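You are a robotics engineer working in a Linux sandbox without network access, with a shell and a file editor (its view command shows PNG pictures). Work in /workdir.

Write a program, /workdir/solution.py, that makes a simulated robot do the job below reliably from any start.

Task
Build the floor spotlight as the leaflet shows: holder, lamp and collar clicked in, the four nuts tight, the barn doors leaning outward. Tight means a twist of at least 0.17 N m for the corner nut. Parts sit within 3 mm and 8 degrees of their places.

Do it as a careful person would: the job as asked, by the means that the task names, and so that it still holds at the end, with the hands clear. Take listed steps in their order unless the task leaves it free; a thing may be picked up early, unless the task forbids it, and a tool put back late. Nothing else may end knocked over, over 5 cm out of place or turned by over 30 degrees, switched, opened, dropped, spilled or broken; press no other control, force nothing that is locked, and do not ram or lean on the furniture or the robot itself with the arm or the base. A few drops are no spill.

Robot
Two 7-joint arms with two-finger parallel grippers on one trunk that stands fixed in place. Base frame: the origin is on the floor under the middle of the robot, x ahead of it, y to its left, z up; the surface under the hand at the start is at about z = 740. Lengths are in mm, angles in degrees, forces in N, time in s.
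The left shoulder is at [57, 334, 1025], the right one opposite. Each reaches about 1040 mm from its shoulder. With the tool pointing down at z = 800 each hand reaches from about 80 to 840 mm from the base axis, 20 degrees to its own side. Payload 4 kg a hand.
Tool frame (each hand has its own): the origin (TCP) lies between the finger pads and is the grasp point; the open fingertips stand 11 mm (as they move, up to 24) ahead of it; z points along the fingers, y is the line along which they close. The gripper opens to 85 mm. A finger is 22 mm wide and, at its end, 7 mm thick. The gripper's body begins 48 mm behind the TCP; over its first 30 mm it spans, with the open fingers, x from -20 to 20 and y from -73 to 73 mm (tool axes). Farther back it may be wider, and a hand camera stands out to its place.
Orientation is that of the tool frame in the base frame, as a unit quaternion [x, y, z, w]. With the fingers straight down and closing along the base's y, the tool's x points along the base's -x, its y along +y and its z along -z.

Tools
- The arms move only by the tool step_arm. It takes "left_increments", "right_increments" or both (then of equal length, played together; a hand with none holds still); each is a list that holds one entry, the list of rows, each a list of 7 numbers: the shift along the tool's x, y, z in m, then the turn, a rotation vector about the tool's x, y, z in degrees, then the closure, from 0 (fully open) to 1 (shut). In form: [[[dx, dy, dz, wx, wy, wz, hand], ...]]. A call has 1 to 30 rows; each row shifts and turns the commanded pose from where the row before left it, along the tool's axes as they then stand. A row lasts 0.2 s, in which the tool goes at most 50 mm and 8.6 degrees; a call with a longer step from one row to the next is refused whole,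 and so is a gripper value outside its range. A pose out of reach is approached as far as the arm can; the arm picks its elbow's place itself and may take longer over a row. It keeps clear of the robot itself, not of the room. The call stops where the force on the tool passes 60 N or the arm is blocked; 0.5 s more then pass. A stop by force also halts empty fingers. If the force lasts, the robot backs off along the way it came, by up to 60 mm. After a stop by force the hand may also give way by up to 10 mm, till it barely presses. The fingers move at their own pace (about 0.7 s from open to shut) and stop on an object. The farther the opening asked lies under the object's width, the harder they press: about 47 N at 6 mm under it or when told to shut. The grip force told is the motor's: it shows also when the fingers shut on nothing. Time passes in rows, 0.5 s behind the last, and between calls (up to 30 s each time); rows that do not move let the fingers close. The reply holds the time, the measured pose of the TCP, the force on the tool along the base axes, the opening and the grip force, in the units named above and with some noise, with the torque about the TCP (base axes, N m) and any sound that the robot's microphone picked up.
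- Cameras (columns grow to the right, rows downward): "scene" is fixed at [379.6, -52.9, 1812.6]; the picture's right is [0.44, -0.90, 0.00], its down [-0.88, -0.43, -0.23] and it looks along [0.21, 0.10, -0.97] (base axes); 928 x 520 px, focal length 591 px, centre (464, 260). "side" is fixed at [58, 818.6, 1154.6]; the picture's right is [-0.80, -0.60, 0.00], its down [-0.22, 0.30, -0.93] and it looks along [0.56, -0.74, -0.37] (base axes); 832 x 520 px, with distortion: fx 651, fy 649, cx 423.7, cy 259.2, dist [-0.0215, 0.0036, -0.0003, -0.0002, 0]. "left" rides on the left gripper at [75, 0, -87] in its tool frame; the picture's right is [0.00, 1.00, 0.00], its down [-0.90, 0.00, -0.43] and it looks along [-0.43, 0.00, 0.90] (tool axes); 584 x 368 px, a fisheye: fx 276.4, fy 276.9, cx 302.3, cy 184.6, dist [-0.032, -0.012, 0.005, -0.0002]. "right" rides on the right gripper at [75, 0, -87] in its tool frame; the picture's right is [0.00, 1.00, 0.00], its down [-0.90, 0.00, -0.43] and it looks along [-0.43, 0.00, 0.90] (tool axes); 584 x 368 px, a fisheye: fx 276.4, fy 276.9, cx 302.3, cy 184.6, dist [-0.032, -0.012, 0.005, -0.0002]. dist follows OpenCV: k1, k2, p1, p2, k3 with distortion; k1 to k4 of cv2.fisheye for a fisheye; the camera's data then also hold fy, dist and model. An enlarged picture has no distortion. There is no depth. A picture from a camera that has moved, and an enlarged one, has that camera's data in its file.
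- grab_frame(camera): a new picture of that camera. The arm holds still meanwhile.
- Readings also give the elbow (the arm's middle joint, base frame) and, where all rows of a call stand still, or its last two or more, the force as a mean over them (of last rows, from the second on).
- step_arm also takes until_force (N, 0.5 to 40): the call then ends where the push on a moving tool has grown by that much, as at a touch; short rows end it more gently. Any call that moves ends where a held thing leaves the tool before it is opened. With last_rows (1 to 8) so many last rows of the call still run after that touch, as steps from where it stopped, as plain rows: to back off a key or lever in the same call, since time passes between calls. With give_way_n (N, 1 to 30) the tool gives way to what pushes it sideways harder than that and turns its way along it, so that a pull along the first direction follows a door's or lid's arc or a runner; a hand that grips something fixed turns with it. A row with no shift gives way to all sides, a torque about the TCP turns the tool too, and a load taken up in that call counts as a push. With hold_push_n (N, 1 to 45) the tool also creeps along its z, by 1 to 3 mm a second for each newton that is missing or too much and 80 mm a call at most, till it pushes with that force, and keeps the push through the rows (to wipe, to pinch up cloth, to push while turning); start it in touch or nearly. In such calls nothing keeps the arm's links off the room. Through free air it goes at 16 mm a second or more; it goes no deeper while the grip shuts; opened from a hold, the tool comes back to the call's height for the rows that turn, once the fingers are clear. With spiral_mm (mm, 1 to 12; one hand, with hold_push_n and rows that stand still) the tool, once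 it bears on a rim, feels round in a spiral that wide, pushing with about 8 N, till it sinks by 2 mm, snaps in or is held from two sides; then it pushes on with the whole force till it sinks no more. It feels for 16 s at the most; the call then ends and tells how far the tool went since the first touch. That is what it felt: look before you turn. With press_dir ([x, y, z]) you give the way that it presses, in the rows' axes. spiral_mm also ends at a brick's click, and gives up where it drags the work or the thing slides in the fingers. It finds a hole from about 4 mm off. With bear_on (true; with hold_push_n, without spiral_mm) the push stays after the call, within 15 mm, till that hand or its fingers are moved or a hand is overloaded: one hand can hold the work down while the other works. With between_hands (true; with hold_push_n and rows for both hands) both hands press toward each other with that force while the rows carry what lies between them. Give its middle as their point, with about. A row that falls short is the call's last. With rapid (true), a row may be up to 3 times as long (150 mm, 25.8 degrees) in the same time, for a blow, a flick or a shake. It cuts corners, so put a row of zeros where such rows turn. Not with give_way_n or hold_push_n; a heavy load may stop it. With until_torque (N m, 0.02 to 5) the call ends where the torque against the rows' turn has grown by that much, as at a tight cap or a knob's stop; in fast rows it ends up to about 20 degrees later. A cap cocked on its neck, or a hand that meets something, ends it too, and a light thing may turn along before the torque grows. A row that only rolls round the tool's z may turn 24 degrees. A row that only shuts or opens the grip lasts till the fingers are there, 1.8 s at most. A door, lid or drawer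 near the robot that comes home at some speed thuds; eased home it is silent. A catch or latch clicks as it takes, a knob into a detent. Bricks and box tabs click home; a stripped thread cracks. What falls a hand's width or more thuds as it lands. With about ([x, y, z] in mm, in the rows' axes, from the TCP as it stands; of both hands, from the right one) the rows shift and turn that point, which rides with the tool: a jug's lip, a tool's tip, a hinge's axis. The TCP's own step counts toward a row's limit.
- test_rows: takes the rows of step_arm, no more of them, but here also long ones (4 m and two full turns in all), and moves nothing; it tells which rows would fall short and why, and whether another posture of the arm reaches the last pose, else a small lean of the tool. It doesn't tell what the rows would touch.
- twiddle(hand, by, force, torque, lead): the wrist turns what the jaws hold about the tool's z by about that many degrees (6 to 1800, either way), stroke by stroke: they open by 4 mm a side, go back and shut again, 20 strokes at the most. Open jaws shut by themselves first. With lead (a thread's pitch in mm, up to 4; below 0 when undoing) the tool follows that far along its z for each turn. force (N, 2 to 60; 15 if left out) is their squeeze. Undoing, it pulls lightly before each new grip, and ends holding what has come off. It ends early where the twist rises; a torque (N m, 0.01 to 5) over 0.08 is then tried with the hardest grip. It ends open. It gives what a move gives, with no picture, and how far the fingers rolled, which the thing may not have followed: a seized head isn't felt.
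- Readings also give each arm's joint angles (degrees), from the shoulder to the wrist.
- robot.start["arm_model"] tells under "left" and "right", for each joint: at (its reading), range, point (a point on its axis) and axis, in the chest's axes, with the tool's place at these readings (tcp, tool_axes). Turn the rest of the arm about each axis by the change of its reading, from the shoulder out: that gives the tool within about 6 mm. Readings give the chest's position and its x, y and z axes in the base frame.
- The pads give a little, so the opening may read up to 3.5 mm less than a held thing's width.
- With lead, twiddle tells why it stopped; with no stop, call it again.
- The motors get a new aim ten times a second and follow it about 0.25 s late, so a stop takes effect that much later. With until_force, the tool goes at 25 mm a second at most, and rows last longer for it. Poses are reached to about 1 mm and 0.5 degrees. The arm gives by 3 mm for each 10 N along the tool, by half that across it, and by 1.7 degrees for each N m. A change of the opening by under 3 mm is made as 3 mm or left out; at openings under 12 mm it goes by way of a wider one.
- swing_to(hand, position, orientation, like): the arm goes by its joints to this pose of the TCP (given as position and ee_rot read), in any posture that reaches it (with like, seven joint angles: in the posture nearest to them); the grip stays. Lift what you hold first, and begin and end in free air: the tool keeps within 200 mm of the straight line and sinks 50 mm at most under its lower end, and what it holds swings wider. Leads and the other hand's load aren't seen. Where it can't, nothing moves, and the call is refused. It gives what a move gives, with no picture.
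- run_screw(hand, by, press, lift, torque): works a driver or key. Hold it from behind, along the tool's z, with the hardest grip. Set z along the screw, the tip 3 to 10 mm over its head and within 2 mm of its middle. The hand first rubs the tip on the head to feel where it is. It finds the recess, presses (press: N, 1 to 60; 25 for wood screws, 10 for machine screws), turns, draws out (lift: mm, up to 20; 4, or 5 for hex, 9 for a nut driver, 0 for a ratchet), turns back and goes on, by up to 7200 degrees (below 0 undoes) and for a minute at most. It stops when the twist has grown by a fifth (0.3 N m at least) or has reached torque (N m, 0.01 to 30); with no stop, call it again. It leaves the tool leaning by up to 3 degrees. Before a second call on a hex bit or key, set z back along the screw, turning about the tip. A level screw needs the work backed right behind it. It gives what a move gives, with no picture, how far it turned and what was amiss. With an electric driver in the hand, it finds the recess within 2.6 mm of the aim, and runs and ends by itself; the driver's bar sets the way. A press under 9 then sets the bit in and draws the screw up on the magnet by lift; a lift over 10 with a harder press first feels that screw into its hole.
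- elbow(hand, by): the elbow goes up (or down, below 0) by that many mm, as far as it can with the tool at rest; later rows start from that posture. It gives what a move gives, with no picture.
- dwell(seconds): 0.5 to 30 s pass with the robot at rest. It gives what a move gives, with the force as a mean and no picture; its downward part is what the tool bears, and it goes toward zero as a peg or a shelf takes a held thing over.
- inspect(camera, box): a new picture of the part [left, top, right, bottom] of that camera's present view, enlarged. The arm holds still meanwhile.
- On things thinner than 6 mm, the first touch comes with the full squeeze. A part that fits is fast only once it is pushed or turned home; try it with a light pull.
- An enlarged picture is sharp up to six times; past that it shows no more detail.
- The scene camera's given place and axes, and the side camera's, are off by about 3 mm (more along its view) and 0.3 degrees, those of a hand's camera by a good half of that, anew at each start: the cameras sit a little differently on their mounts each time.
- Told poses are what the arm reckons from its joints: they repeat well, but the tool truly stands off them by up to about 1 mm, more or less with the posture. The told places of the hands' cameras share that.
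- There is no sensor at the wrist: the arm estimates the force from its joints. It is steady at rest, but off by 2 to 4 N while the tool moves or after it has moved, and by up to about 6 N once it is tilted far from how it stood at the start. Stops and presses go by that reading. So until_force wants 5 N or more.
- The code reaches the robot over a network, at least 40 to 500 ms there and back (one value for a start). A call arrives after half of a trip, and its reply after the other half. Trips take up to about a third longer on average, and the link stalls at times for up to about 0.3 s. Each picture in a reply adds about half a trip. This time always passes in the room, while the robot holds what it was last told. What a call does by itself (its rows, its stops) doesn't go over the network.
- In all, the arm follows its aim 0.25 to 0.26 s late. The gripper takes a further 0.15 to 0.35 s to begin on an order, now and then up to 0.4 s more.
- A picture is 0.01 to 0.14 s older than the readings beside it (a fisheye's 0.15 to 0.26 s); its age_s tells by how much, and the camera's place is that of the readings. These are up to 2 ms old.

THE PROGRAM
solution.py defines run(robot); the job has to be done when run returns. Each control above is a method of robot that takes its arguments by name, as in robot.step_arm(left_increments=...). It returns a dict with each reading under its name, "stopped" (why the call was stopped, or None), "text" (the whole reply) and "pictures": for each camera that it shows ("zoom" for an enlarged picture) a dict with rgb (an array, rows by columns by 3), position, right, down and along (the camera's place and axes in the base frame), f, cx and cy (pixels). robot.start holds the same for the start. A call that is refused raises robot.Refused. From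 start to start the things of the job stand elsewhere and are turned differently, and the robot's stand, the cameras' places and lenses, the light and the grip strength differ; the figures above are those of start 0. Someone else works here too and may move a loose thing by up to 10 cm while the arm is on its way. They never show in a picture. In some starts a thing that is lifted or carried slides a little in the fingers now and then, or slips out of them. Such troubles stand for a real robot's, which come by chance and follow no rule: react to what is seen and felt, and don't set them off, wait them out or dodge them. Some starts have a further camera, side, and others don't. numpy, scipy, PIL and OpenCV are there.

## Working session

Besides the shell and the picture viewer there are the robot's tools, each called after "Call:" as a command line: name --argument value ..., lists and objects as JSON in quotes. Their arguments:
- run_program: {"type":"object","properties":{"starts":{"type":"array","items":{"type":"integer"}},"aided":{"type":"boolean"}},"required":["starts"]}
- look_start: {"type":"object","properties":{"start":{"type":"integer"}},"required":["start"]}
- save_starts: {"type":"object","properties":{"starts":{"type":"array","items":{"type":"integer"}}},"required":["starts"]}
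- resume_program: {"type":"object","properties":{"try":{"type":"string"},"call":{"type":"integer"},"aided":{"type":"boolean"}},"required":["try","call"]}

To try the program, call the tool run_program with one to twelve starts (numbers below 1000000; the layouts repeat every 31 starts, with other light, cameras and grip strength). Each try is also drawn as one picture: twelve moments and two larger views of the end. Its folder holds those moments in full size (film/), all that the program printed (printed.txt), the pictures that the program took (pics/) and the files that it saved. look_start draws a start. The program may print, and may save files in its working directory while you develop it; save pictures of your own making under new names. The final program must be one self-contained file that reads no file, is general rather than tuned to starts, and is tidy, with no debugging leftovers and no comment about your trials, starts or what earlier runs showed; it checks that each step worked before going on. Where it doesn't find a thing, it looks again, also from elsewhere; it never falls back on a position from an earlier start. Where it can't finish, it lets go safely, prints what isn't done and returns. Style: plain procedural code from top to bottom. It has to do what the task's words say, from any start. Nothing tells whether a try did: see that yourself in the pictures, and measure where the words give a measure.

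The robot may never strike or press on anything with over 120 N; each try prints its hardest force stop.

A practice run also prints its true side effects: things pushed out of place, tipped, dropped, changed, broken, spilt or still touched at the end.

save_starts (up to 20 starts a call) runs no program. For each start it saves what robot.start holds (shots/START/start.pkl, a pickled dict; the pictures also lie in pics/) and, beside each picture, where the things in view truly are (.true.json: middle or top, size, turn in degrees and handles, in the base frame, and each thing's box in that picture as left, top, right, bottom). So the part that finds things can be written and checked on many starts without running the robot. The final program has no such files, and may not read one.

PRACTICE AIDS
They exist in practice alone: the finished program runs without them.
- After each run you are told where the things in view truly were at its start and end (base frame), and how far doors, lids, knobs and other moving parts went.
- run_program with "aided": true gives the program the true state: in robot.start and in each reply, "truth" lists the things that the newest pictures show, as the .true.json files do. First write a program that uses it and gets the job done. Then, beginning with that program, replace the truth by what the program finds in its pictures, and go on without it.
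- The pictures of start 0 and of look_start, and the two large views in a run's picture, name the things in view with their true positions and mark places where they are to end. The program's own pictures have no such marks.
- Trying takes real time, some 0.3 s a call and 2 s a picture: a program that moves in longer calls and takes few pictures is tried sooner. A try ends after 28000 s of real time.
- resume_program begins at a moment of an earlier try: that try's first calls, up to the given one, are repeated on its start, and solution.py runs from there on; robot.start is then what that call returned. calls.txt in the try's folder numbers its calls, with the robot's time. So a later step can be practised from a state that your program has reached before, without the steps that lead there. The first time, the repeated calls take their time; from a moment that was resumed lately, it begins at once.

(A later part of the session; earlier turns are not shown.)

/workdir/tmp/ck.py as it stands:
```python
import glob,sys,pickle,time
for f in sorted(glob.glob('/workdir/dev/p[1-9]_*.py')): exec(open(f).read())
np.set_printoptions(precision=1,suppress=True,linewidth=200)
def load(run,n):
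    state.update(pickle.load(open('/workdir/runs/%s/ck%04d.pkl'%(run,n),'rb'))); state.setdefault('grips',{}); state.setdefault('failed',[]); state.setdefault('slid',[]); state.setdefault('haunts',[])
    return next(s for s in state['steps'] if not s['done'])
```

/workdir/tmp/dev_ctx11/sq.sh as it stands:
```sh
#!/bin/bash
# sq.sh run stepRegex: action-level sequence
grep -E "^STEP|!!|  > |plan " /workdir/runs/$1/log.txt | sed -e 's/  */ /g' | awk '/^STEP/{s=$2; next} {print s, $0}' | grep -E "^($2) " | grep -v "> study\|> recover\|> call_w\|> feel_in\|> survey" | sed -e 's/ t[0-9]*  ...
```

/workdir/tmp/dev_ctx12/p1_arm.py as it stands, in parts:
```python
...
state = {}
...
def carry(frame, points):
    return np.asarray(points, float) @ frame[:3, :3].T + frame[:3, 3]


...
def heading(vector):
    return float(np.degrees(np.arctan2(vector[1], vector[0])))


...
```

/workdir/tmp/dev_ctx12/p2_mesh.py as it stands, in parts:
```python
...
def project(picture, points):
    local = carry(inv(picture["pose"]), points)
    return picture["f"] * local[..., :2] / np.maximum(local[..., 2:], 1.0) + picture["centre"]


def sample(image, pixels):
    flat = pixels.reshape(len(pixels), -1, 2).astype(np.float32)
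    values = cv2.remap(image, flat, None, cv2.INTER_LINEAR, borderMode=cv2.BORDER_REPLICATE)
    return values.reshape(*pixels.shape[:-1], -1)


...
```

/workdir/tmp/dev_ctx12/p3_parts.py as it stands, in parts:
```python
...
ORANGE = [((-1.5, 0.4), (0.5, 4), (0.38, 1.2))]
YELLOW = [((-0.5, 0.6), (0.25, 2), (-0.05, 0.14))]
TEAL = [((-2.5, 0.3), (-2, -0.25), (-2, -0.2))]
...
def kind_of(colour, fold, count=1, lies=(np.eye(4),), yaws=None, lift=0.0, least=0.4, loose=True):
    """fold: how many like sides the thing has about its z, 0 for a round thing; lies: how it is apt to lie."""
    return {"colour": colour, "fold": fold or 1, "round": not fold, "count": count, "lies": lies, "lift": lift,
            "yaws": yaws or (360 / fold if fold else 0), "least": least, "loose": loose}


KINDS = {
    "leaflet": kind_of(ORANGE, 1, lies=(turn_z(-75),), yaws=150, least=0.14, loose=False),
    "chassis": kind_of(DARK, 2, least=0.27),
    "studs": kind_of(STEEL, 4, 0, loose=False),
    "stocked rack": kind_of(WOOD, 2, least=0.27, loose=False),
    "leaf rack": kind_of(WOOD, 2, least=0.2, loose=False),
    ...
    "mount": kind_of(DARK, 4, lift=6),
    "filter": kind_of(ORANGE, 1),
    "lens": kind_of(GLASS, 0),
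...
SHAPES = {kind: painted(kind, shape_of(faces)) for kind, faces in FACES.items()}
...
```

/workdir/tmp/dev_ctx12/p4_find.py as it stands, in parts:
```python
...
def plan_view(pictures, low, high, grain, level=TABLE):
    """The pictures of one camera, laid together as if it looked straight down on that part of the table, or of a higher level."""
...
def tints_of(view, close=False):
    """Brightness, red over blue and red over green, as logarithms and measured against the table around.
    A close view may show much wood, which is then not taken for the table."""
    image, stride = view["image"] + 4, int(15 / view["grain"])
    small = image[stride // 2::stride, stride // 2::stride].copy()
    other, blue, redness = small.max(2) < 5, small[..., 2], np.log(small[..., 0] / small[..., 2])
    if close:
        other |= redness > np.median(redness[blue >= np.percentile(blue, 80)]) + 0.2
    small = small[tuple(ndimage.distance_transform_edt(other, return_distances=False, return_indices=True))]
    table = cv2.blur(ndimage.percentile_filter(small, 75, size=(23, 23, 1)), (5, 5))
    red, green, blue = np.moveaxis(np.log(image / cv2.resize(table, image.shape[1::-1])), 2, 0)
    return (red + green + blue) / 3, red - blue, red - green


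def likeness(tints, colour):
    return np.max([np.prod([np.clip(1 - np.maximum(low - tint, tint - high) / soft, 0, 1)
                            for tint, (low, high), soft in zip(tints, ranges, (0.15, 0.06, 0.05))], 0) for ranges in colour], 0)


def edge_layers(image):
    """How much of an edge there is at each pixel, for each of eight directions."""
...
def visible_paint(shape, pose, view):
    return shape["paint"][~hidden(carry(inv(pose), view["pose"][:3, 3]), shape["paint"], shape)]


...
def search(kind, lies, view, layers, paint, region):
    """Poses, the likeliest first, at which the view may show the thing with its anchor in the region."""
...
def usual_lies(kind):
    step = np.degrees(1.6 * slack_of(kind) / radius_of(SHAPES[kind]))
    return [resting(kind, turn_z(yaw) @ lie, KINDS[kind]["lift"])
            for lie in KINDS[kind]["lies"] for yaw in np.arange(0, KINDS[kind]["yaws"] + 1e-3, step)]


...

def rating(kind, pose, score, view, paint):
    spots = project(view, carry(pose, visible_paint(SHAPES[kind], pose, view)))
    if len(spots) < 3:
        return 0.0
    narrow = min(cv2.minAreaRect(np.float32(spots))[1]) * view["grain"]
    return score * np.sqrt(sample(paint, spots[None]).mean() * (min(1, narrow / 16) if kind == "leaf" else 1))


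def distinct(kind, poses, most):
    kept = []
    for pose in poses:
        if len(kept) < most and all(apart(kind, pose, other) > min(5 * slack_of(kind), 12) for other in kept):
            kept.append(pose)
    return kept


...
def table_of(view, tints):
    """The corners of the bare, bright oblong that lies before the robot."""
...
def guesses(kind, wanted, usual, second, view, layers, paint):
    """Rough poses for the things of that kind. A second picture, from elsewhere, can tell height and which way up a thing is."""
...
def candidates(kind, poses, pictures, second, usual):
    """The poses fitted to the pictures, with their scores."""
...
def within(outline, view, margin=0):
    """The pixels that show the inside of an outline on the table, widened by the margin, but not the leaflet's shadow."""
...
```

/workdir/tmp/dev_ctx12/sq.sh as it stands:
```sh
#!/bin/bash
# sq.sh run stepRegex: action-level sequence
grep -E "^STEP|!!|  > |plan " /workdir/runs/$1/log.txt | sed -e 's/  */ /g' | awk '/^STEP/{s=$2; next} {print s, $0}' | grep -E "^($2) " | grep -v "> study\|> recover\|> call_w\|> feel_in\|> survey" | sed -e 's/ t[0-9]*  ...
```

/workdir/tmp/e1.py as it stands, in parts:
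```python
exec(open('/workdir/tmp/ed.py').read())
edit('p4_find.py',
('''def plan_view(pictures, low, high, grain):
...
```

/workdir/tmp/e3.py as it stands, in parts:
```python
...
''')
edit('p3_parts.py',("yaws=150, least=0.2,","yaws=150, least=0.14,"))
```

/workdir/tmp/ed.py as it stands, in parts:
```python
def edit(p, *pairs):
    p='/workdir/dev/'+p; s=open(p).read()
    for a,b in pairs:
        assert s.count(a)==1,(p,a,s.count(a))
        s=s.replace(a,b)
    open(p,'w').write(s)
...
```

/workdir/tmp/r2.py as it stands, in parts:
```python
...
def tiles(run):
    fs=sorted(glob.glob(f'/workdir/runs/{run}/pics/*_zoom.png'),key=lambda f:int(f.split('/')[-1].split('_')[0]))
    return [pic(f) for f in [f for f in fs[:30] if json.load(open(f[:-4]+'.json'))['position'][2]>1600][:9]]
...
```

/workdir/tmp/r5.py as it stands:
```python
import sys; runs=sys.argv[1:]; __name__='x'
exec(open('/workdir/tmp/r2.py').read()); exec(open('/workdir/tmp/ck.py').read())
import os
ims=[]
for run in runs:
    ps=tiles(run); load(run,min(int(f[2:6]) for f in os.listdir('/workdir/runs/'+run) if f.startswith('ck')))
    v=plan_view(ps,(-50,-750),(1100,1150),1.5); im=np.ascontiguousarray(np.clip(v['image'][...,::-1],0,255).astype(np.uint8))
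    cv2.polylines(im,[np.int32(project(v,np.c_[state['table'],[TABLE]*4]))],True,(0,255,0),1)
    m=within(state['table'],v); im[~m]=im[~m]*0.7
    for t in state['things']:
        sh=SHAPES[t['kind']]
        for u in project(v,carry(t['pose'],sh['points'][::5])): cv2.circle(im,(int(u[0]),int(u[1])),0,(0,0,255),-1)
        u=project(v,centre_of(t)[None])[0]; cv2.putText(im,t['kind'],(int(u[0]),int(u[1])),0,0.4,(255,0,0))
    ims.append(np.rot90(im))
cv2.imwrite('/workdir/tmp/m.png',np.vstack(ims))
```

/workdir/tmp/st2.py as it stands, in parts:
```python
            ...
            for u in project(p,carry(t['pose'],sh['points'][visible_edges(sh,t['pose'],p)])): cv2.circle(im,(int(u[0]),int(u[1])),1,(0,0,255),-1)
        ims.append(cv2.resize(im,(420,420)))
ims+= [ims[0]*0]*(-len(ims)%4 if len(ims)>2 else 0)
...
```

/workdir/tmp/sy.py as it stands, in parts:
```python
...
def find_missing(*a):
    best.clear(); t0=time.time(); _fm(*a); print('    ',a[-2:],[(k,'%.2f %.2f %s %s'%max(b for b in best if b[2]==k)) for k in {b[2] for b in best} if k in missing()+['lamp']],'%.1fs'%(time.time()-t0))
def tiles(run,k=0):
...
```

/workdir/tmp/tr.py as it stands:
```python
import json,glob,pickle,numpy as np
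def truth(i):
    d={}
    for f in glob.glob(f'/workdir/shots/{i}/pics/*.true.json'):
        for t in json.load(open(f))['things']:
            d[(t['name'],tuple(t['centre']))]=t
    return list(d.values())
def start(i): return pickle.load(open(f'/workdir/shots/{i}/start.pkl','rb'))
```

View /workdir/tmp/m.png

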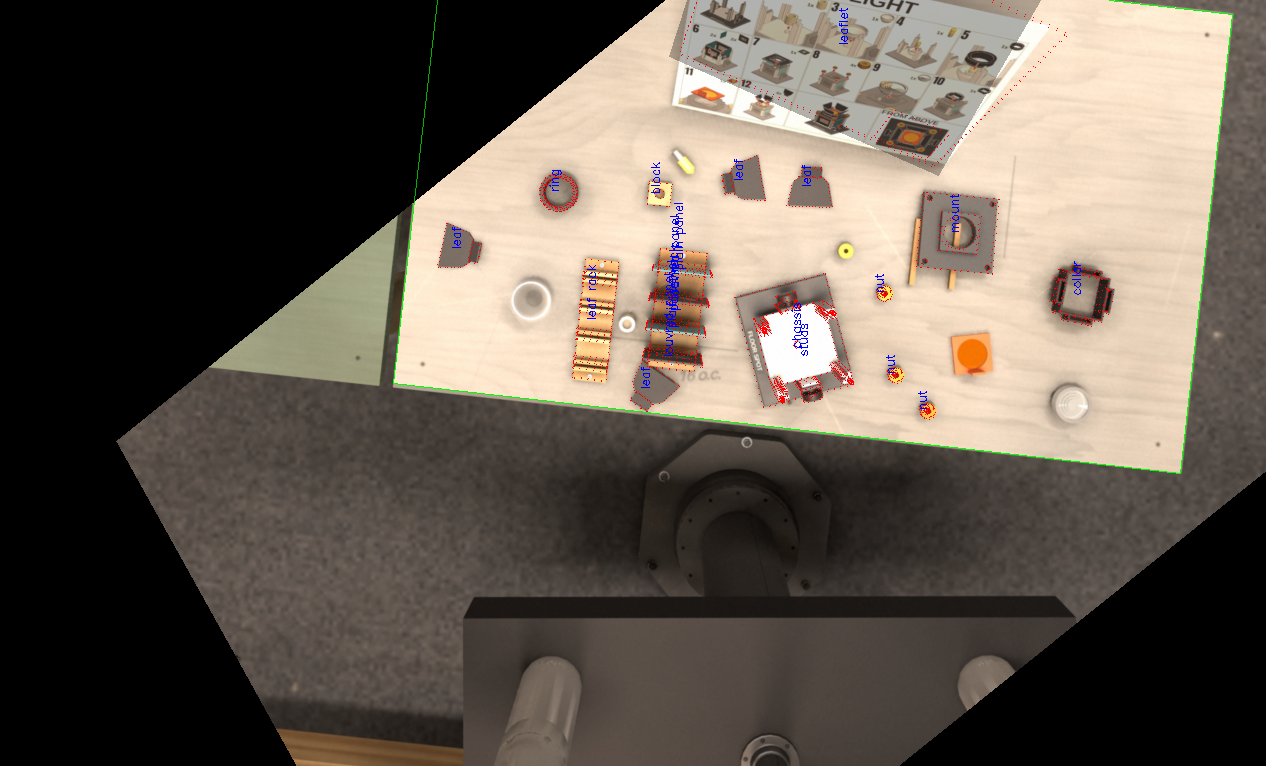

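```bash
cd /workdir && export OMP_NUM_THREADS=1 OPENBLAS_NUM_THREADS=1
python3 - <<'E'
exec(open('/workdir/tmp/ed.py').read())
edit('p4_find.py',
('''    A close view may show much wood, which is then not taken for the table."""''',
 '''    A close view may show much wood, which is then not taken for the table. A clipped colour is at least as strong as the others."""'''),
('''    red, green, blue = np.moveaxis(np.log(image / cv2.resize(table, image.shape[1::-1])), 2, 0)
''','''    logs = np.log(image / cv2.resize(table, image.shape[1::-1]))
    red, green, blue = np.moveaxis(np.where(view["image"] > 249, logs.max(2, keepdims=True), logs), 2, 0)
'''))
E
cat tmp/r4.py; cat tmp/r2.py; (python3 tmp/r3.py 042_start273 & python3 tmp/r3.py 038_start227; wait); python3 tmp/r5.py 038_start227
```

```text
exec(open('/workdir/tmp/ck.py').read()); exec(open('/workdir/tmp/tr.py').read())
N={'spotlight chassis':'chassis','spill ring':'ring','lens mount':'mount','stepped lens':'lens','amber filter':'filter','barn door leaf':'leaf','lamp holder':'holder','lamp capsule':'lamp'}
fs=sorted(glob.glob('/workdir/tmp/sur_*.pkl'),key=lambda f:int(f.split('start')[1][:-4])%31); racks={}
for f in fs:
    n=int(f.split('start')[1][:-4]); things=pickle.load(open(f,'rb')); bad=[]
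    for t in truth(n%31):
        k=N.get(t['name'],t['name']); d=min([norm((centre_of(x)-t['centre'])[:2]) for x in things if x['kind']==k],default=999)
        if d>14: bad.append('%s %d'%(k,d))
    for k in ('leaf rack','leaflet','block','collar','nut'):
        c=np.array([centre_of(x)[:2] for x in things if x['kind']==k]); ref=racks.setdefault((n%31,k),c)
        if len(c)<KINDS[k]['count']: bad.append('no '+k)
        elif len(ref) and max(norm(ref-x).min() for x in c)>20: bad.append('differs '+k)
    if bad: print(f[17:20],n,'L%d'%(n%31),bad)
print(len(fs))
import sys; runs=sys.argv[1:]
exec(open('/workdir/tmp/ck.py').read()); import json,os
def pic(f):
    d=json.load(open(f[:-4]+'.json')); d['rgb']=cv2.imread(f)[...,::-1].copy(); return as_picture(d)
def tiles(run):
    fs=sorted(glob.glob(f'/workdir/runs/{run}/pics/*_zoom.png'),key=lambda f:int(f.split('/')[-1].split('_')[0]))
    return [pic(f) for f in [f for f in fs[:30] if json.load(open(f[:-4]+'.json'))['position'][2]>1600][:9]]
if __name__=='__main__':
 for run in runs:
    state.clear(); state.update(things=[],refuted=[],haunts=[]); ps=tiles(run); view=plan_view(ps,(-50,-750),(1100,1150),1.5); tints=tints_of(view); state['table']=table_of(view,tints)
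    free=within(state['table'],view); layers=edge_layers(view['image']); out=[]
    for kind in ('leaf rack','stocked rack'):
        paint=likeness(tints,WOOD)*free; poses=distinct(kind,search(kind,usual_lies(kind),view,layers,paint,blobs(paint,slack_of(kind),10)),11)
        f=[(rating(kind,p,s,view,paint),s,p) for p,s in candidates(kind,poses,ps,[],True)]; f.sort(key=lambda x:-x[0]); kept=[]
        for r,s,p in f:
            if all(norm(p[:2,3]-q[2][:2,3])>70 for q in kept): kept.append((r,s,p))
        out.append(kind[:4]+' '+' '.join('%.2f/%.2f@%d,%d'%(r,s,*p[:2,3]) for r,s,p in kept[:2]))
    print(run[:3],run[9:],' | '.join(out),flush=True)
038 227 L10 missing ['filter', 'rest'] 8s
042 273 L25 missing ['filter', 'lens', 'rest', 'holder'] 10s
```

View /workdir/tmp/m.png

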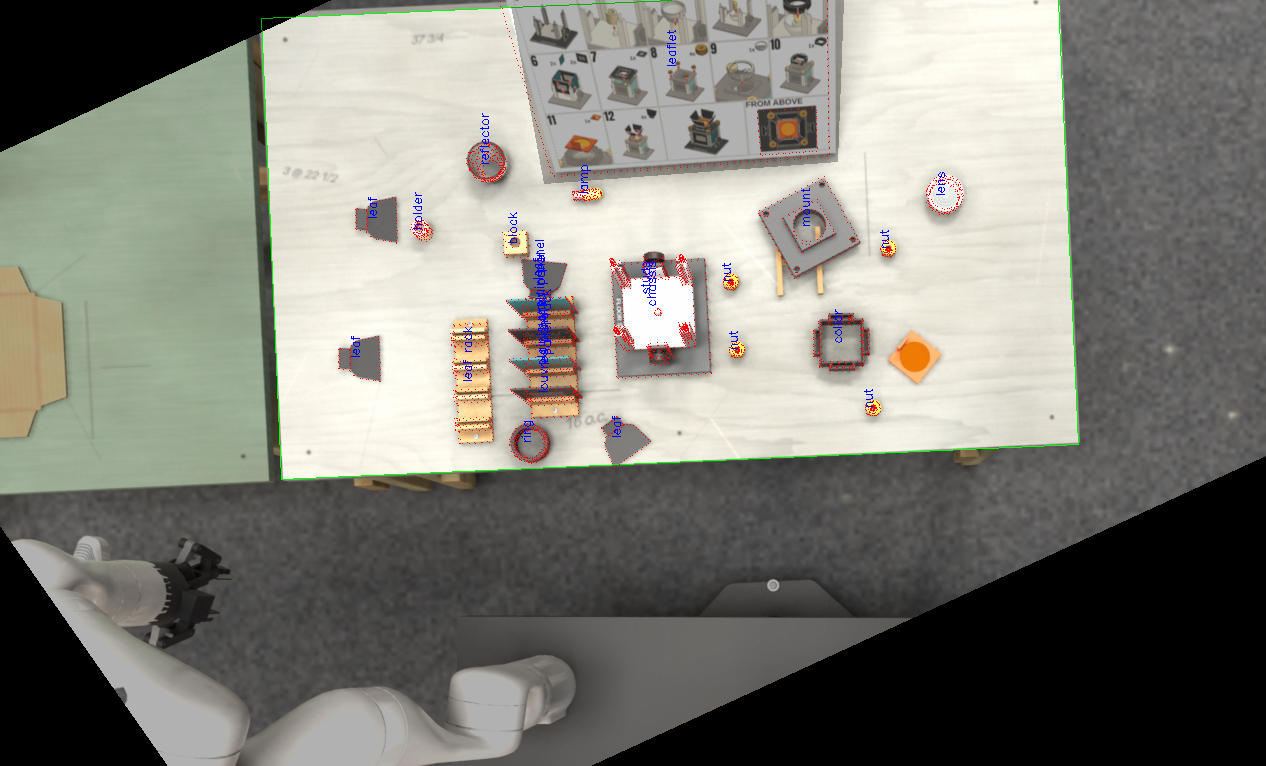

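```bash
cd /workdir && export OMP_NUM_THREADS=1 OPENBLAS_NUM_THREADS=1; cat > tmp/r6.py <<'E'
import sys; runs=sys.argv[1:]; __name__='x'
exec(open('/workdir/tmp/r2.py').read()); exec(open('/workdir/tmp/tr.py').read())
np.set_printoptions(precision=2)
N={'stepped lens':'lens','amber filter':'filter','lamp holder':'holder'}
for run in runs:
    n=int(run.split('start')[1]); ps=tiles(run); state.update(things=[],refuted=[],haunts=[]); v=plan_view(ps,(-50,-750),(1100,1150),1.5); T=tints_of(v); L=edge_layers(v['image'])
    for t in truth(n%31):
        if t['name'] in N:
            k=N[t['name']]; region=np.zeros(T[0].shape,np.uint8); u=project(v,np.array([t['centre']]))[0]; cv2.circle(region,(int(u[0]),int(u[1])),30,1,-1)
            poses=distinct(k,search(k,usual_lies(k),v,L,np.float32(region),region>0),10); p,s=max(candidates(k,poses,ps,[],True),key=lambda x:x[1])
            sp=project(v,carry(p,visible_paint(SHAPES[k],p,v)))[None]
            print(run,k,'%.2f %.2f'%(s,rating(k,p,s,v,likeness(T,KINDS[k]['colour']))),[np.percentile(sample(x,sp),[20,50,80]) for x in T],np.median(sample(v['image'],sp)[0],0), v['image'][int(u[1])+35,int(u[0])])
E
python3 tmp/r6.py 042_start273 038_start227
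```

```text
042_start273 lens 0.37 0.31 [array([-0.25,  0.02,  0.06]), array([-0.07, -0.07, -0.02]), array([-0.04, -0.04, -0.01])] [232.38 217.27 200.22] [228.56 208.49 183.43]
042_start273 filter 0.83 0.30 [array([-0.39, -0.3 , -0.27]), array([0.37, 0.63, 0.71]), array([0.2 , 0.26, 0.3 ])] [243.71 167.55 103.31] [232.07 209.36 184.39]
042_start273 holder 0.60 0.34 [array([-0.48, -0.24,  0.05]), array([-0.01,  0.04,  0.13]), array([-0.01,  0.01,  0.04])] [190.67 176.38 153.08] [63.35 85.03 76.32]
038_start227 lens 0.68 0.58 [array([-0.13, -0.  ,  0.04]), array([-0.06, -0.06, -0.02]), array([-0.04, -0.03, -0.01])] [236.8  241.56 236.48] [239.05 235.69 223.48]
038_start227 filter 0.84 0.35 [array([-0.35, -0.27, -0.25]), array([0.4 , 0.68, 0.76]), array([0.21, 0.28, 0.34])] [239.28 178.29 116.46] [233.86 229.36 215.93]
038_start227 holder 0.82 0.65 [array([-0.28, -0.23,  0.03]), array([0.02, 0.16, 0.2 ]), array([0.01, 0.04, 0.06])] [205.04 193.24 160.61] [233.44 229.09 217.43]
```

```bash
cd /workdir && export OMP_NUM_THREADS=1 OPENBLAS_NUM_THREADS=1; python3 - <<'E'
exec(open('/workdir/tmp/ed.py').read())
edit('p4_find.py',
(''' A clipped colour is at least as strong as the others."""''',''' Highlights, which cameras flatten, are spread out."""'''),
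('''    logs = np.log(image / cv2.resize(table, image.shape[1::-1]))
    red, green, blue = np.moveaxis(np.where(view["image"] > 249, logs.max(2, keepdims=True), logs), 2, 0)
''','''    red, green, blue = np.moveaxis(np.log(image / cv2.resize(table, image.shape[1::-1])), 2, 0)
'''),
('''    image, stride = view["image"] + 4, int(15 / view["grain"])
''','''    image = np.minimum(view["image"], 180) + 4 - 78 * np.log1p(np.minimum(180 - view["image"], 0) / 78)
    stride = int(15 / view["grain"])
'''))
E
python3 tmp/r6.py 042_start273 038_start227 038_start229; rm -f tmp/sur_*.pkl; L=$(ls runs | grep -E "^(036|037|038|042)"); A=$(echo "$L" | awk 'NR%2'); B=$(echo "$L" | awk 'NR%2==0'); (python3 tmp/r3.py $A > tmp/a.txt & python3 tmp/r3.py $B > tmp/b.txt; wait); cat tmp/a.txt tmp/b.txt | grep -v "missing \[\('rest'\)\?\] "; python3 tmp/r4.py
```

```text
042_start273 lens 0.37 0.28 [array([-0.32,  0.01,  0.11]), array([-0.18, -0.14, -0.05]), array([-0.13, -0.1 , -0.05])] [232.38 217.27 200.22] [228.56 208.49 183.43]
042_start273 filter 0.83 0.62 [array([-0.48, -0.28, -0.22]), array([0.24, 0.77, 0.92]), array([0.12, 0.44, 0.56])] [243.71 167.55 103.31] [232.07 209.36 184.39]
042_start273 holder 0.60 0.04 [array([-0.61, -0.36,  0.07]), array([-0.35, -0.23, -0.13]), array([-0.26, -0.2 , -0.16])] [190.67 176.38 153.08] [63.35 85.03 76.32]
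038_start227 lens 0.68 0.48 [array([-0.24, -0.01,  0.13]), array([-0.21, -0.2 , -0.17]), array([-0.13, -0.1 , -0.05])] [236.8  241.56 236.48] [239.05 235.69 223.48]
038_start227 filter 0.84 0.72 [array([-0.43, -0.32, -0.23]), array([0.39, 0.96, 1.09]), array([0.27, 0.59, 0.72])] [239.28 178.29 116.46] [233.86 229.36 215.93]
038_start227 holder 0.82 0.44 [array([-0.44, -0.38,  0.12]), array([-0.01,  0.07,  0.11]), array([-0.01,  0.02,  0.04])] [205.04 193.24 160.61] [233.44 229.09 217.43]
038_start229 lens 0.71 0.66 [array([0.03, 0.06, 0.26]), array([-0.08, -0.07, -0.04]), array([-0.05, -0.04, -0.01])] [193.06 196.56 194.08] [190.48 187.15 178.42]
038_start229 filter 0.92 0.86 [array([-0.42, -0.14, -0.04]), array([0.52, 1.17, 1.32]), array([0.35, 0.74, 0.96])] [227.65 148.35 100.91] [190.31 187.84 180.06]
038_start229 holder 0.89 0.57 [array([-0.5 , -0.25, -0.16]), array([0.11, 0.15, 0.2 ]), array([0.02, 0.04, 0.06])] [158.78 153.85 132.8 ] [183.47 180.09 170.47]
037 203 L17 missing ['leaf', 'rest'] 9s
038 227 L10 missing ['leaf', 'rest', 'holder', 'nut'] 14s
036 153 L29 missing ['block', 'rest'] 8s
036 171 L16 missing ['ring', 'leaf'] 13s
042 273 L25 missing ['leaflet', 'chassis', 'leaf rack', 'panel rack', 'collar', 'mount', 'filter', 'lens', 'ring', 'reflector', 'leaf', 'block', 'rest', 'lamp', 'holder', 'nut', 'louvred panel', 'plain panel'] 8s
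042 277 L29 missing ['block', 'rest'] 9s
036 133 L9 ['leaf 14', 'leaf 16']
038 227 L10 ['leaf 220', 'holder 999', 'no nut']
042 263 L15 ['reflector 14', 'ring 14', 'leaf 17', 'leaf 16', 'leaf 14', 'holder 15', 'lamp 15']
036 171 L16 ['ring 999', 'leaf 330']
037 203 L17 ['leaf 140']
042 273 L25 ['chassis 999', 'reflector 999', 'ring 999', 'louvred panel 999', 'plain panel 999', 'louvred panel 999', 'plain panel 999', 'mount 999', 'lens 999', 'filter 999', 'leaf 999', 'leaf 999', 'leaf 999', 'leaf 999', 'holder 999', 'lamp 999', 'no leaf rack', 'no leaflet', 'no block', 'no collar', 'no nut']
036 153 L29 ['no block']
042 277 L29 ['no block']
48
```

```bash
cd /workdir && export OMP_NUM_THREADS=1 OPENBLAS_NUM_THREADS=1; cp tmp/dev_ctx12/p4_find.py dev/; python3 - <<'E'
exec(open('/workdir/tmp/ed.py').read())
edit('p4_find.py',
('''    A close view may show much wood, which is then not taken for the table."""''',
 '''    A close view may show much wood, which is then not taken for the table. A clipped colour counts as the strongest."""'''),
('''    red, green, blue = np.moveaxis(np.log(image / cv2.resize(table, image.shape[1::-1])), 2, 0)
''','''    logs = np.log(image / cv2.resize(table, image.shape[1::-1]))
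    red, green, blue = np.moveaxis(np.where(view["image"] > 249, logs.max(2, keepdims=True), logs), 2, 0)
'''),
('''def rating(kind, pose, score, view, paint):
''','''def rating(kind, pose, score, view, paint):
    """The share of the thing's edges found, less for want of its colour. The more edges, the less the colour matters."""
'''),
('''    return score * np.sqrt(sample(paint, spots[None]).mean() * (min(1, narrow / 16) if kind == "leaf" else 1))''',
 '''    return score * sample(paint, spots[None]).mean() ** min(0.5, 1 - score) * (min(1, narrow / 16) if kind == "leaf" else 1) ** 0.5'''))
edit('p3_parts.py',
('''YELLOW = [''','''AMBER = [((-0.5, 0.1), (0.55, 4), (0.27, 0.4))] + ORANGE
YELLOW = ['''),
('"filter": kind_of(ORANGE, 1)','"filter": kind_of(AMBER, 1)'))
E
rm -f tmp/sur_*.pkl; L=$(ls runs | grep -E "^(030|035|036|037|038|042)"); A=$(echo "$L" | awk 'NR%2'); B=$(echo "$L" | awk 'NR%2==0'); (python3 tmp/r3.py $A > tmp/a.txt & python3 tmp/r3.py $B > tmp/b.txt; wait); cat tmp/a.txt tmp/b.txt | grep -v "missing \[\('rest'\)\?\] "; python3 tmp/r4.py
```

```text
030 17 L17 missing ['leaf', 'rest'] 11s
037 203 L17 missing ['leaf', 'rest'] 10s
030 16 L16 missing ['ring', 'leaf'] 12s
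036 153 L29 missing ['block', 'rest'] 8s
036 171 L16 missing ['ring', 'leaf'] 12s
042 273 L25 missing ['lens', 'rest', 'holder'] 9s
042 277 L29 missing ['block', 'rest'] 8s
030 3 L3 ['differs leaflet']
038 225 L8 ['differs leaflet']
036 133 L9 ['leaf 14']
035 71 L9 ['leaf 14']
042 263 L15 ['reflector 14', 'ring 14', 'leaf 17', 'leaf 16', 'leaf 14', 'holder 15', 'lamp 15']
036 171 L16 ['ring 999', 'leaf 330']
030 16 L16 ['ring 999', 'leaf 328']
030 17 L17 ['leaf 145']
037 203 L17 ['leaf 140']
042 273 L25 ['lens 999', 'holder 999']
036 149 L25 ['differs leaflet']
036 153 L29 ['no block']
042 277 L29 ['no block']
72
```

```bash
cd /workdir && export OMP_NUM_THREADS=1 OPENBLAS_NUM_THREADS=1; grep -n '"leaflet"' dev/p3_parts.py | head -1;  grep -n -A8 "def leaflet" dev/p3_parts.py; cat > tmp/r7.py <<'E'
import sys; runs=sys.argv[1:]; __name__='x'
exec(open('/workdir/tmp/r2.py').read())
for run in sorted(runs,key=lambda r:int(r.split('start')[1])%31):
    n=int(run.split('start')[1]); ps=tiles(run); state.clear(); state.update(things=[],refuted=[],haunts=[]); v=plan_view(ps,(-50,-750),(1100,1150),1.5); T=tints_of(v); L=edge_layers(v['image']); state['table']=table_of(v,T)
    k='leaflet'; paint=likeness(T,KINDS[k]['colour'])*within(state['table'],v); t0=time.time()
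    f=[(rating(k,p,s,v,paint),s,p) for p,s in candidates(k,guesses(k,1,True,[],v,L,paint),ps,[],True)]; f.sort(key=lambda x:-x[0])
    print(run,'L%d'%(n%31),*['%.2f/%.2f@%d,%d y%d'%(r,s,*p[:2,3],heading(p[:3,0])) for r,s,p in f[:3]],'%.1fs'%(time.time()-t0))
E
python3 tmp/r7.py $(ls runs | grep -E "^(030|035|036|037|038|042)" | awk -F start '$2%31==3||$2%31==8||$2%31==25')
```

```text
53:    "leaflet": moved(turn_y(28.2), box(0, 4, -208, 208, 0, 316) + box(-0.5, 0, -190, -106, 11, 83)),
030_start3 L3 0.53/0.53@753,512 y31 0.52/0.52@752,511 y30 0.26/0.30@755,511 y28 0.7s
035_start65 L3 0.38/0.46@763,513 y31 0.29/0.33@759,509 y34 0.28/0.32@761,513 y29 0.6s
037_start189 L3 0.43/0.50@755,521 y29 0.38/0.45@758,524 y31 0.34/0.39@753,521 y28 0.7s
042_start251 L3 0.59/0.62@758,514 y31 0.59/0.59@756,524 y31 0.58/0.58@756,524 y31 0.5s
030_start8 L8 0.54/0.54@885,41 y7 0.48/0.55@883,27 y7 0.29/0.38@887,43 y4 0.5s
035_start70 L8 0.63/0.63@897,30 y7 0.63/0.63@897,30 y7 0.56/0.56@892,31 y7 0.6s
038_start225 L8 0.66/0.66@894,41 y8 0.56/0.57@896,38 y9 0.54/0.58@897,38 y10 0.4s
036_start149 L25 0.49/0.49@897,-44 y-12 0.48/0.49@896,-43 y-12 0.47/0.49@897,-43 y-12 0.5s
042_start273 L25 0.45/0.49@897,-55 y-11 0.44/0.49@897,-56 y-11 0.44/0.49@897,-55 y-11 0.6s
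```

```bash
cd /workdir && export OMP_NUM_THREADS=1 OPENBLAS_NUM_THREADS=1; grep -n -A14 "^def as_picture" dev/p2_mesh.py; grep -n -A42 "^def rows_for" dev/p1_arm.py; dev/sq.sh 042_start249 "8" 1200;  dev/sq.sh 042_start255 "4|6" 2500
```

```text
106:def as_picture(data, correction=np.eye(4)):
107-    return {"image": cv2.GaussianBlur(data["rgb"].astype(np.float32), (0, 0), 0.9), "f": data["f"],
108-            "centre": np.array([data["cx"], data["cy"]]) - 0.5, "pose": camera_pose(data) @ correction}
109-
110-
111-def project(picture, points):
112-    local = carry(inv(picture["pose"]), points)
113-    return picture["f"] * local[..., :2] / np.maximum(local[..., 2:], 1.0) + picture["centre"]
114-
115-
116-def sample(image, pixels):
117-    flat = pixels.reshape(len(pixels), -1, 2).astype(np.float32)
118-    values = cv2.remap(image, flat, None, cv2.INTER_LINEAR, borderMode=cv2.BORDER_REPLICATE)
119-    return values.reshape(*pixels.shape[:-1], -1)
120-
168:def rows_for(hand, path):
169-    steps = [inv(before) @ after for before, after in zip(path, path[1:])]
170-    return {hand + "_increments": [[np.r_[step[:3, 3] / 1000, turn_vector(step), state["closure"][hand]].tolist() for step in steps]]}
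171-
172-
173-def can_follow(hand, poses):
174-    """Whether the arm gets through the poses from the posture that it has."""
175-    return "every row is in reach" in call("test_rows", **rows_for(hand, [state["aim"][hand], *poses[::-1 - len(poses) // 30][::-1]]))["text"]
176-
177-
178-def follow(hand, poses, **options):
179-    """Plays the poses as rows, and keeps the pose that the arm aims at in step with its readings. Returns the last reply."""
180-    for first in range(0, len(poses), 26):
181-        path = [state["aim"][hand], *straight(state["aim"][hand], poses[first]), *poses[first + 1:first + 26]]
182-        reply = call("step_arm", **rows_for(hand, path), **options)
183-        miss, ended = norm(path[-1][:3, 3] - tool(hand)[:3, 3]), reply["stopped"] or "hold_push_n" in options
184-        state["aim"][hand] = tool(hand) if ended or miss > 1.8 else between(path[-1], tool(hand), 2)[0]
185-        if ended or miss > 15:
186-            break
187-    return reply
188-
189-
190-def line(hand, pose, stride=46.0, **options):
191-    return follow(hand, straight(state["aim"][hand], pose, stride), **options)
192-
193-
194-def set_grip(hand, width):
195-    state["closure"][hand] = float(np.clip(1 - width / 85, 0, 1))
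196-    follow(hand, [state["aim"][hand]])
197-    return float(reading(hand, "grip_width"))
198-
199-
200-def swing(hand, pose):
201-    like = np.insert(joints_for(hand, pose), 2, 0) * [-SIDE[hand], 1, 1, 1, SIDE[hand], 1, SIDE[hand]]
202-    reply = call("swing_to", hand=hand, position=pose[:3, 3].tolist(), like=like.tolist(),
203-                 orientation=Rotation.from_matrix(pose[:3, :3]).as_quat().tolist())
204-    state["aim"][hand] = tool(hand) if reply["stopped"] else pose
205-
206-
207-def elbow_for(hand, pose):
208-    return state["shoulder"][hand] + UPPER_ARM * links("ZY", *np.radians(joints_for(hand, pose)[:2]))[:, 2]
209-
210-
make_sure #933;plan 1.4 r L0 w58 g25 gc0.5 last:r L0 w58 g10 gc0.5;refine #954;plan -1.6 r L0 w58 g25 gc0.5 last:r L0 w58 g10 gc0.5;pick_up #956;plan 0.0 last:r L0 w58 g11 gc0.5;put_home #967;!!DROP mount d103 z184 #969;!! dropped;!! the mount is not where it was;make_sure #992;plan 1.5 r L4 w58 g16 gc0.5 last:r L0 w58 g10 gc0.5;refine #1012;plan -1.5 r L4 w58 g15 gc0.5 last:r L0 w58 g10 gc0.5;pick_up #1014;plan 0.0 last:r L0 w58 g11 gc0.5;put_home #1025;!!DROP mount d65 z234 #1028;!! dropped;!! the mount is not where it was;make_sure #1051;plan 27.3 r L0 w12 g0 gc0.0 slide [-26.3 9.6 0.0];refine #1071;plan 24.4 r L0 w12 g0 gc0.0 slide [-26.3 9.6 0.0];refine #1076;plan 24.4 r L0 w12 g0 gc0.0 slide [-27.6 4.9 0.0];slide_clear #1078;make_sure #1086;plan 25.7 r L0 w12 g0 gc0.0 slide [27.6 4.9 0.0];refine #1102;plan 22.6 r L0 w12 g0 gc0.0 slide [27.6 4.9 0.0];refine #1107;plan 22.7 r L0 w12 g0 gc0.0 slide [27.6 4.9 0.0];slide_clear #1109;make_sure #1117;plan 27.6 r L0 w12 g0 gc0.0 slide [0.0 48.0 0.0];refine #1143;plan 24.4 r L0 w12 g0 gc0.0 slide [0.0 52.0 0.0];refine #1148;plan 24.4 r L0 w12 g0 gc0.0 slide [0.0 52.0 0.0];slide_clear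 #1150;make_sure #1158;plan 25.2 r L0 w12 g0 gc0.0 s

plan 1.8 r L0 w3 g17 gc0.7 last:r L0 w3 g17 gc0.7;refine #1032;plan -1.2 r L1 w3 g17 gc0.7 last:r L0 w3 g17 gc0.7;pick_up #1034;plan 0.0 last:r L0 w3 g17 gc0.7;put_home #1043;!!DROP louvred panel d141 z232 #1045;!! dropped;!! is not where it was;make_sure #1063;!! is not where it was;plan 2.0 l L0 w3 g17 gc0.7 last:l L0 w3 g17 gc0.7;refine #1097;plan -1.0 l L0 w3 g17 gc0.7 last:l L0 w3 g17 gc0.7;pick_up #1099;plan 0.0 last:l L0 w3 g17 gc0.7;put_home #1108;!!DROP louvred panel d109 z238 #1110;!! dropped;!! is not where it was;make_sure #1148;make_sure #1167;make_sure #1184;!! is not where it was;make_sure #1216;!! is not where it was;plan 8.9 l L9 w3 g3 gc1.2 taken w3;refine #1253;plan 5.9 l L9 w3 g3 gc1.2 taken w3;pick_up #1255;plan 4.9 l L180 w3 g0 gc1.2 taken w3;pass_over #1264;plan 0.0 last:r L0 w3 g17 gc0.7;put_home #1281;check_seat #1306;plan 1.7 r L0 w3 g25 gc0.7 last:r L0 w3 g17 gc0.7;refine #1317;plan -1.3 r L0 w3 g25 gc0.7 last:r L0 w3 g17 gc0.7;pick_up #1319;plan 0.0 last:r L0 w3 g17 gc0.7;put_home #1328;!!DROP plain panel d145 z194 #1330;!! dropped;!! is not where it was;make_sure #1348;plan 2.9 l L17 w3 g11 gc1.1 last:l L17 w3 g10 gc1.1;refine #1367;plan -0.1 l L17 w3 g11 gc1.1 last:l L17 w3 g10 gc1.1;pick_up #1369;plan 0.0 last:l L17 w3 g10 gc1.1;put_home #1378;!!DROP plain panel d162 z250 #1380;!! dropped;!! is not where it was;make_sure #1420;plan 5.3 l L53 w3 g10 gc1.1 last:l L45 w3 g6 gc1.1;refine #1436;plan 2.3 l L54 w3 g9 gc1.1 last:l L45 w3 g6 gc1.1;pick_up #1438;plan 0.0 last:l L45 w3 g7 gc1.1;put_home #1447;check_seat #1473;
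```

```bash
cd /workdir && export OMP_NUM_THREADS=1 OPENBLAS_NUM_THREADS=1; sed -i 's/^    for p in pictures:\n        im=/XX/; s/ims.append(cv2.resize(im,(420,420)))/ims.append(cv2.resize(im,(380,380)))\n        if os.environ.get("ONE"): break/' tmp/st2.py; ONE=1 K=1 python3 tmp/st2.py 042/255:1050 042/255:1063 042/255:1184 042/249:1051 2>&1 | cut -c1-150 | grep -v "True 0.62"
```

```text
042/255:1050 ['reflector', 'louvred panel']
    False 0.53 reflector 0.31/0.33@405,24,770 t103
    False 0.53 louvred panel 0.47/0.50@371,35,740 t90
    False 0.53 reflector 0.28/0.28@394,44,765 t90
    False 0.53 louvred panel 0.41/0.47@369,43,740 t90
    False 0.53 reflector 0.15/0.26@434,163,761 t69
    False 0.53 louvred panel 0.45/0.51@372,30,740 t90
    True 0.4 reflector 0.16/0.24@437,164,754 t0
    True 0.4 louvred panel 0.47/0.50@371,35,740 t90
    True 0.4 reflector 0.14/0.15@366,113,755 t0
    True 0.4 rest 0.15/0.28@413,258,743 t0
    True 0.4 reflector 0.12/0.28@430,171,754 t0
    True 0.4 rest 0.09/0.24@418,259,743 t0
  -> [('louvred panel', array([371.2,  35.7, 741.5]), 90)] 25s
Traceback (most recent call last):
  File "/workdir/tmp/st2.py", line 19, in <module>
    thing=next(t for t in loose(step['kind']) if t.get('unsure')); forget(thing); point=centre_of(thing); sh=SHAPES[thing['kind']]; half=radius_of(sh)
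StopIteration
```

View /workdir/tmp/m.png

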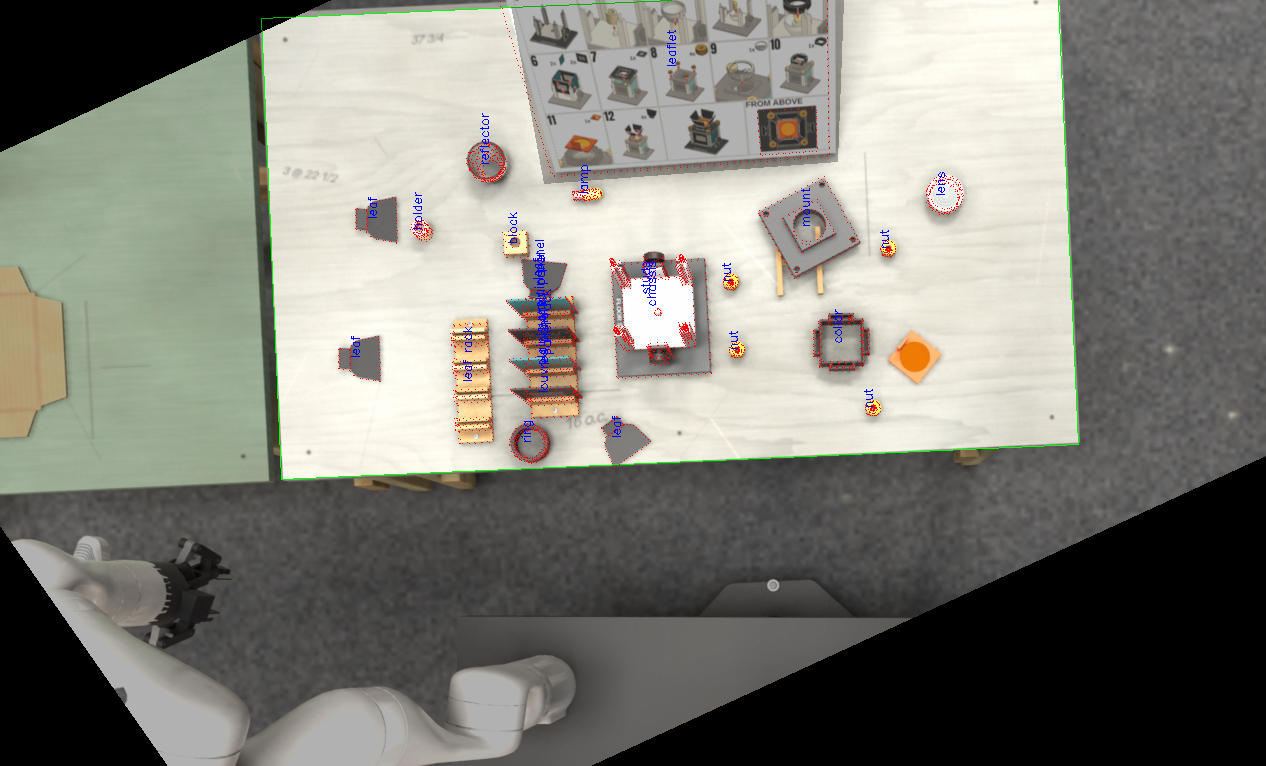

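```bash
cd /workdir && export OMP_NUM_THREADS=1 OPENBLAS_NUM_THREADS=1; python3 - <<'E'
s=open('tmp/ck.py').read()
s=s.replace("    return next(s for s in state['steps'] if not s['done'])","    import re; m=re.search(r'^STEP (\\d+) .* #%d$'%n,open('/workdir/runs/%s/log.txt'%run).read(),re.M)\n    return state['steps'][int(m[1])] if m else next(s for s in state['steps'] if not s['done'])")
open('tmp/ck.py','w').write(s)
E
ONE=1 K=1 python3 tmp/st2.py 042/255:1050 042/255:1063 042/255:1184 042/249:1051 2>&1 | cut -c1-150 | grep -v "True 0.62\|reflector 0\|rest 0"
```

```text
042/255:1050 ['reflector', 'louvred panel']
    False 0.53 louvred panel 0.47/0.50@371,35,740 t90
    False 0.53 louvred panel 0.41/0.47@369,43,740 t90
    False 0.53 louvred panel 0.45/0.51@372,30,740 t90
    True 0.4 louvred panel 0.47/0.50@371,35,740 t90
  -> [('louvred panel', array([371.2,  35.7, 741.5]), 90)] 25s
042/255:1063 ['reflector', 'louvred panel']
    False 0.53 louvred panel 0.28/0.32@387,-39,741 t90
    False 0.53 louvred panel 0.29/0.34@357,86,740 t89
    False 0.53 louvred panel 0.32/0.33@401,-8,801 t38
    True 0.4 louvred panel 0.28/0.32@387,-39,741 t90
    True 0.4 louvred panel 0.29/0.34@357,86,740 t89
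    True 0.4 louvred panel 0.29/0.33@381,-9,740 t91
  -> [] 29s
042/255:1184 ['reflector', 'louvred panel']
    False 0.53 louvred panel 0.11/0.51@574,163,747 t80
    False 0.53 louvred panel 0.13/0.19@584,46,799 t22
    False 0.53 louvred panel 0.23/0.49@640,27,785 t90
    True 0.4 louvred panel 0.09/0.50@574,163,747 t80
    True 0.4 louvred panel 0.08/0.23@560,73,748 t90
    True 0.4 louvred panel 0.07/0.23@419,174,741 t90
  -> [] 19s
042/249:1051 ['mount']
  -> [('mount', array([ 436. , -260. ,  750.7]), 174)] 2s
```

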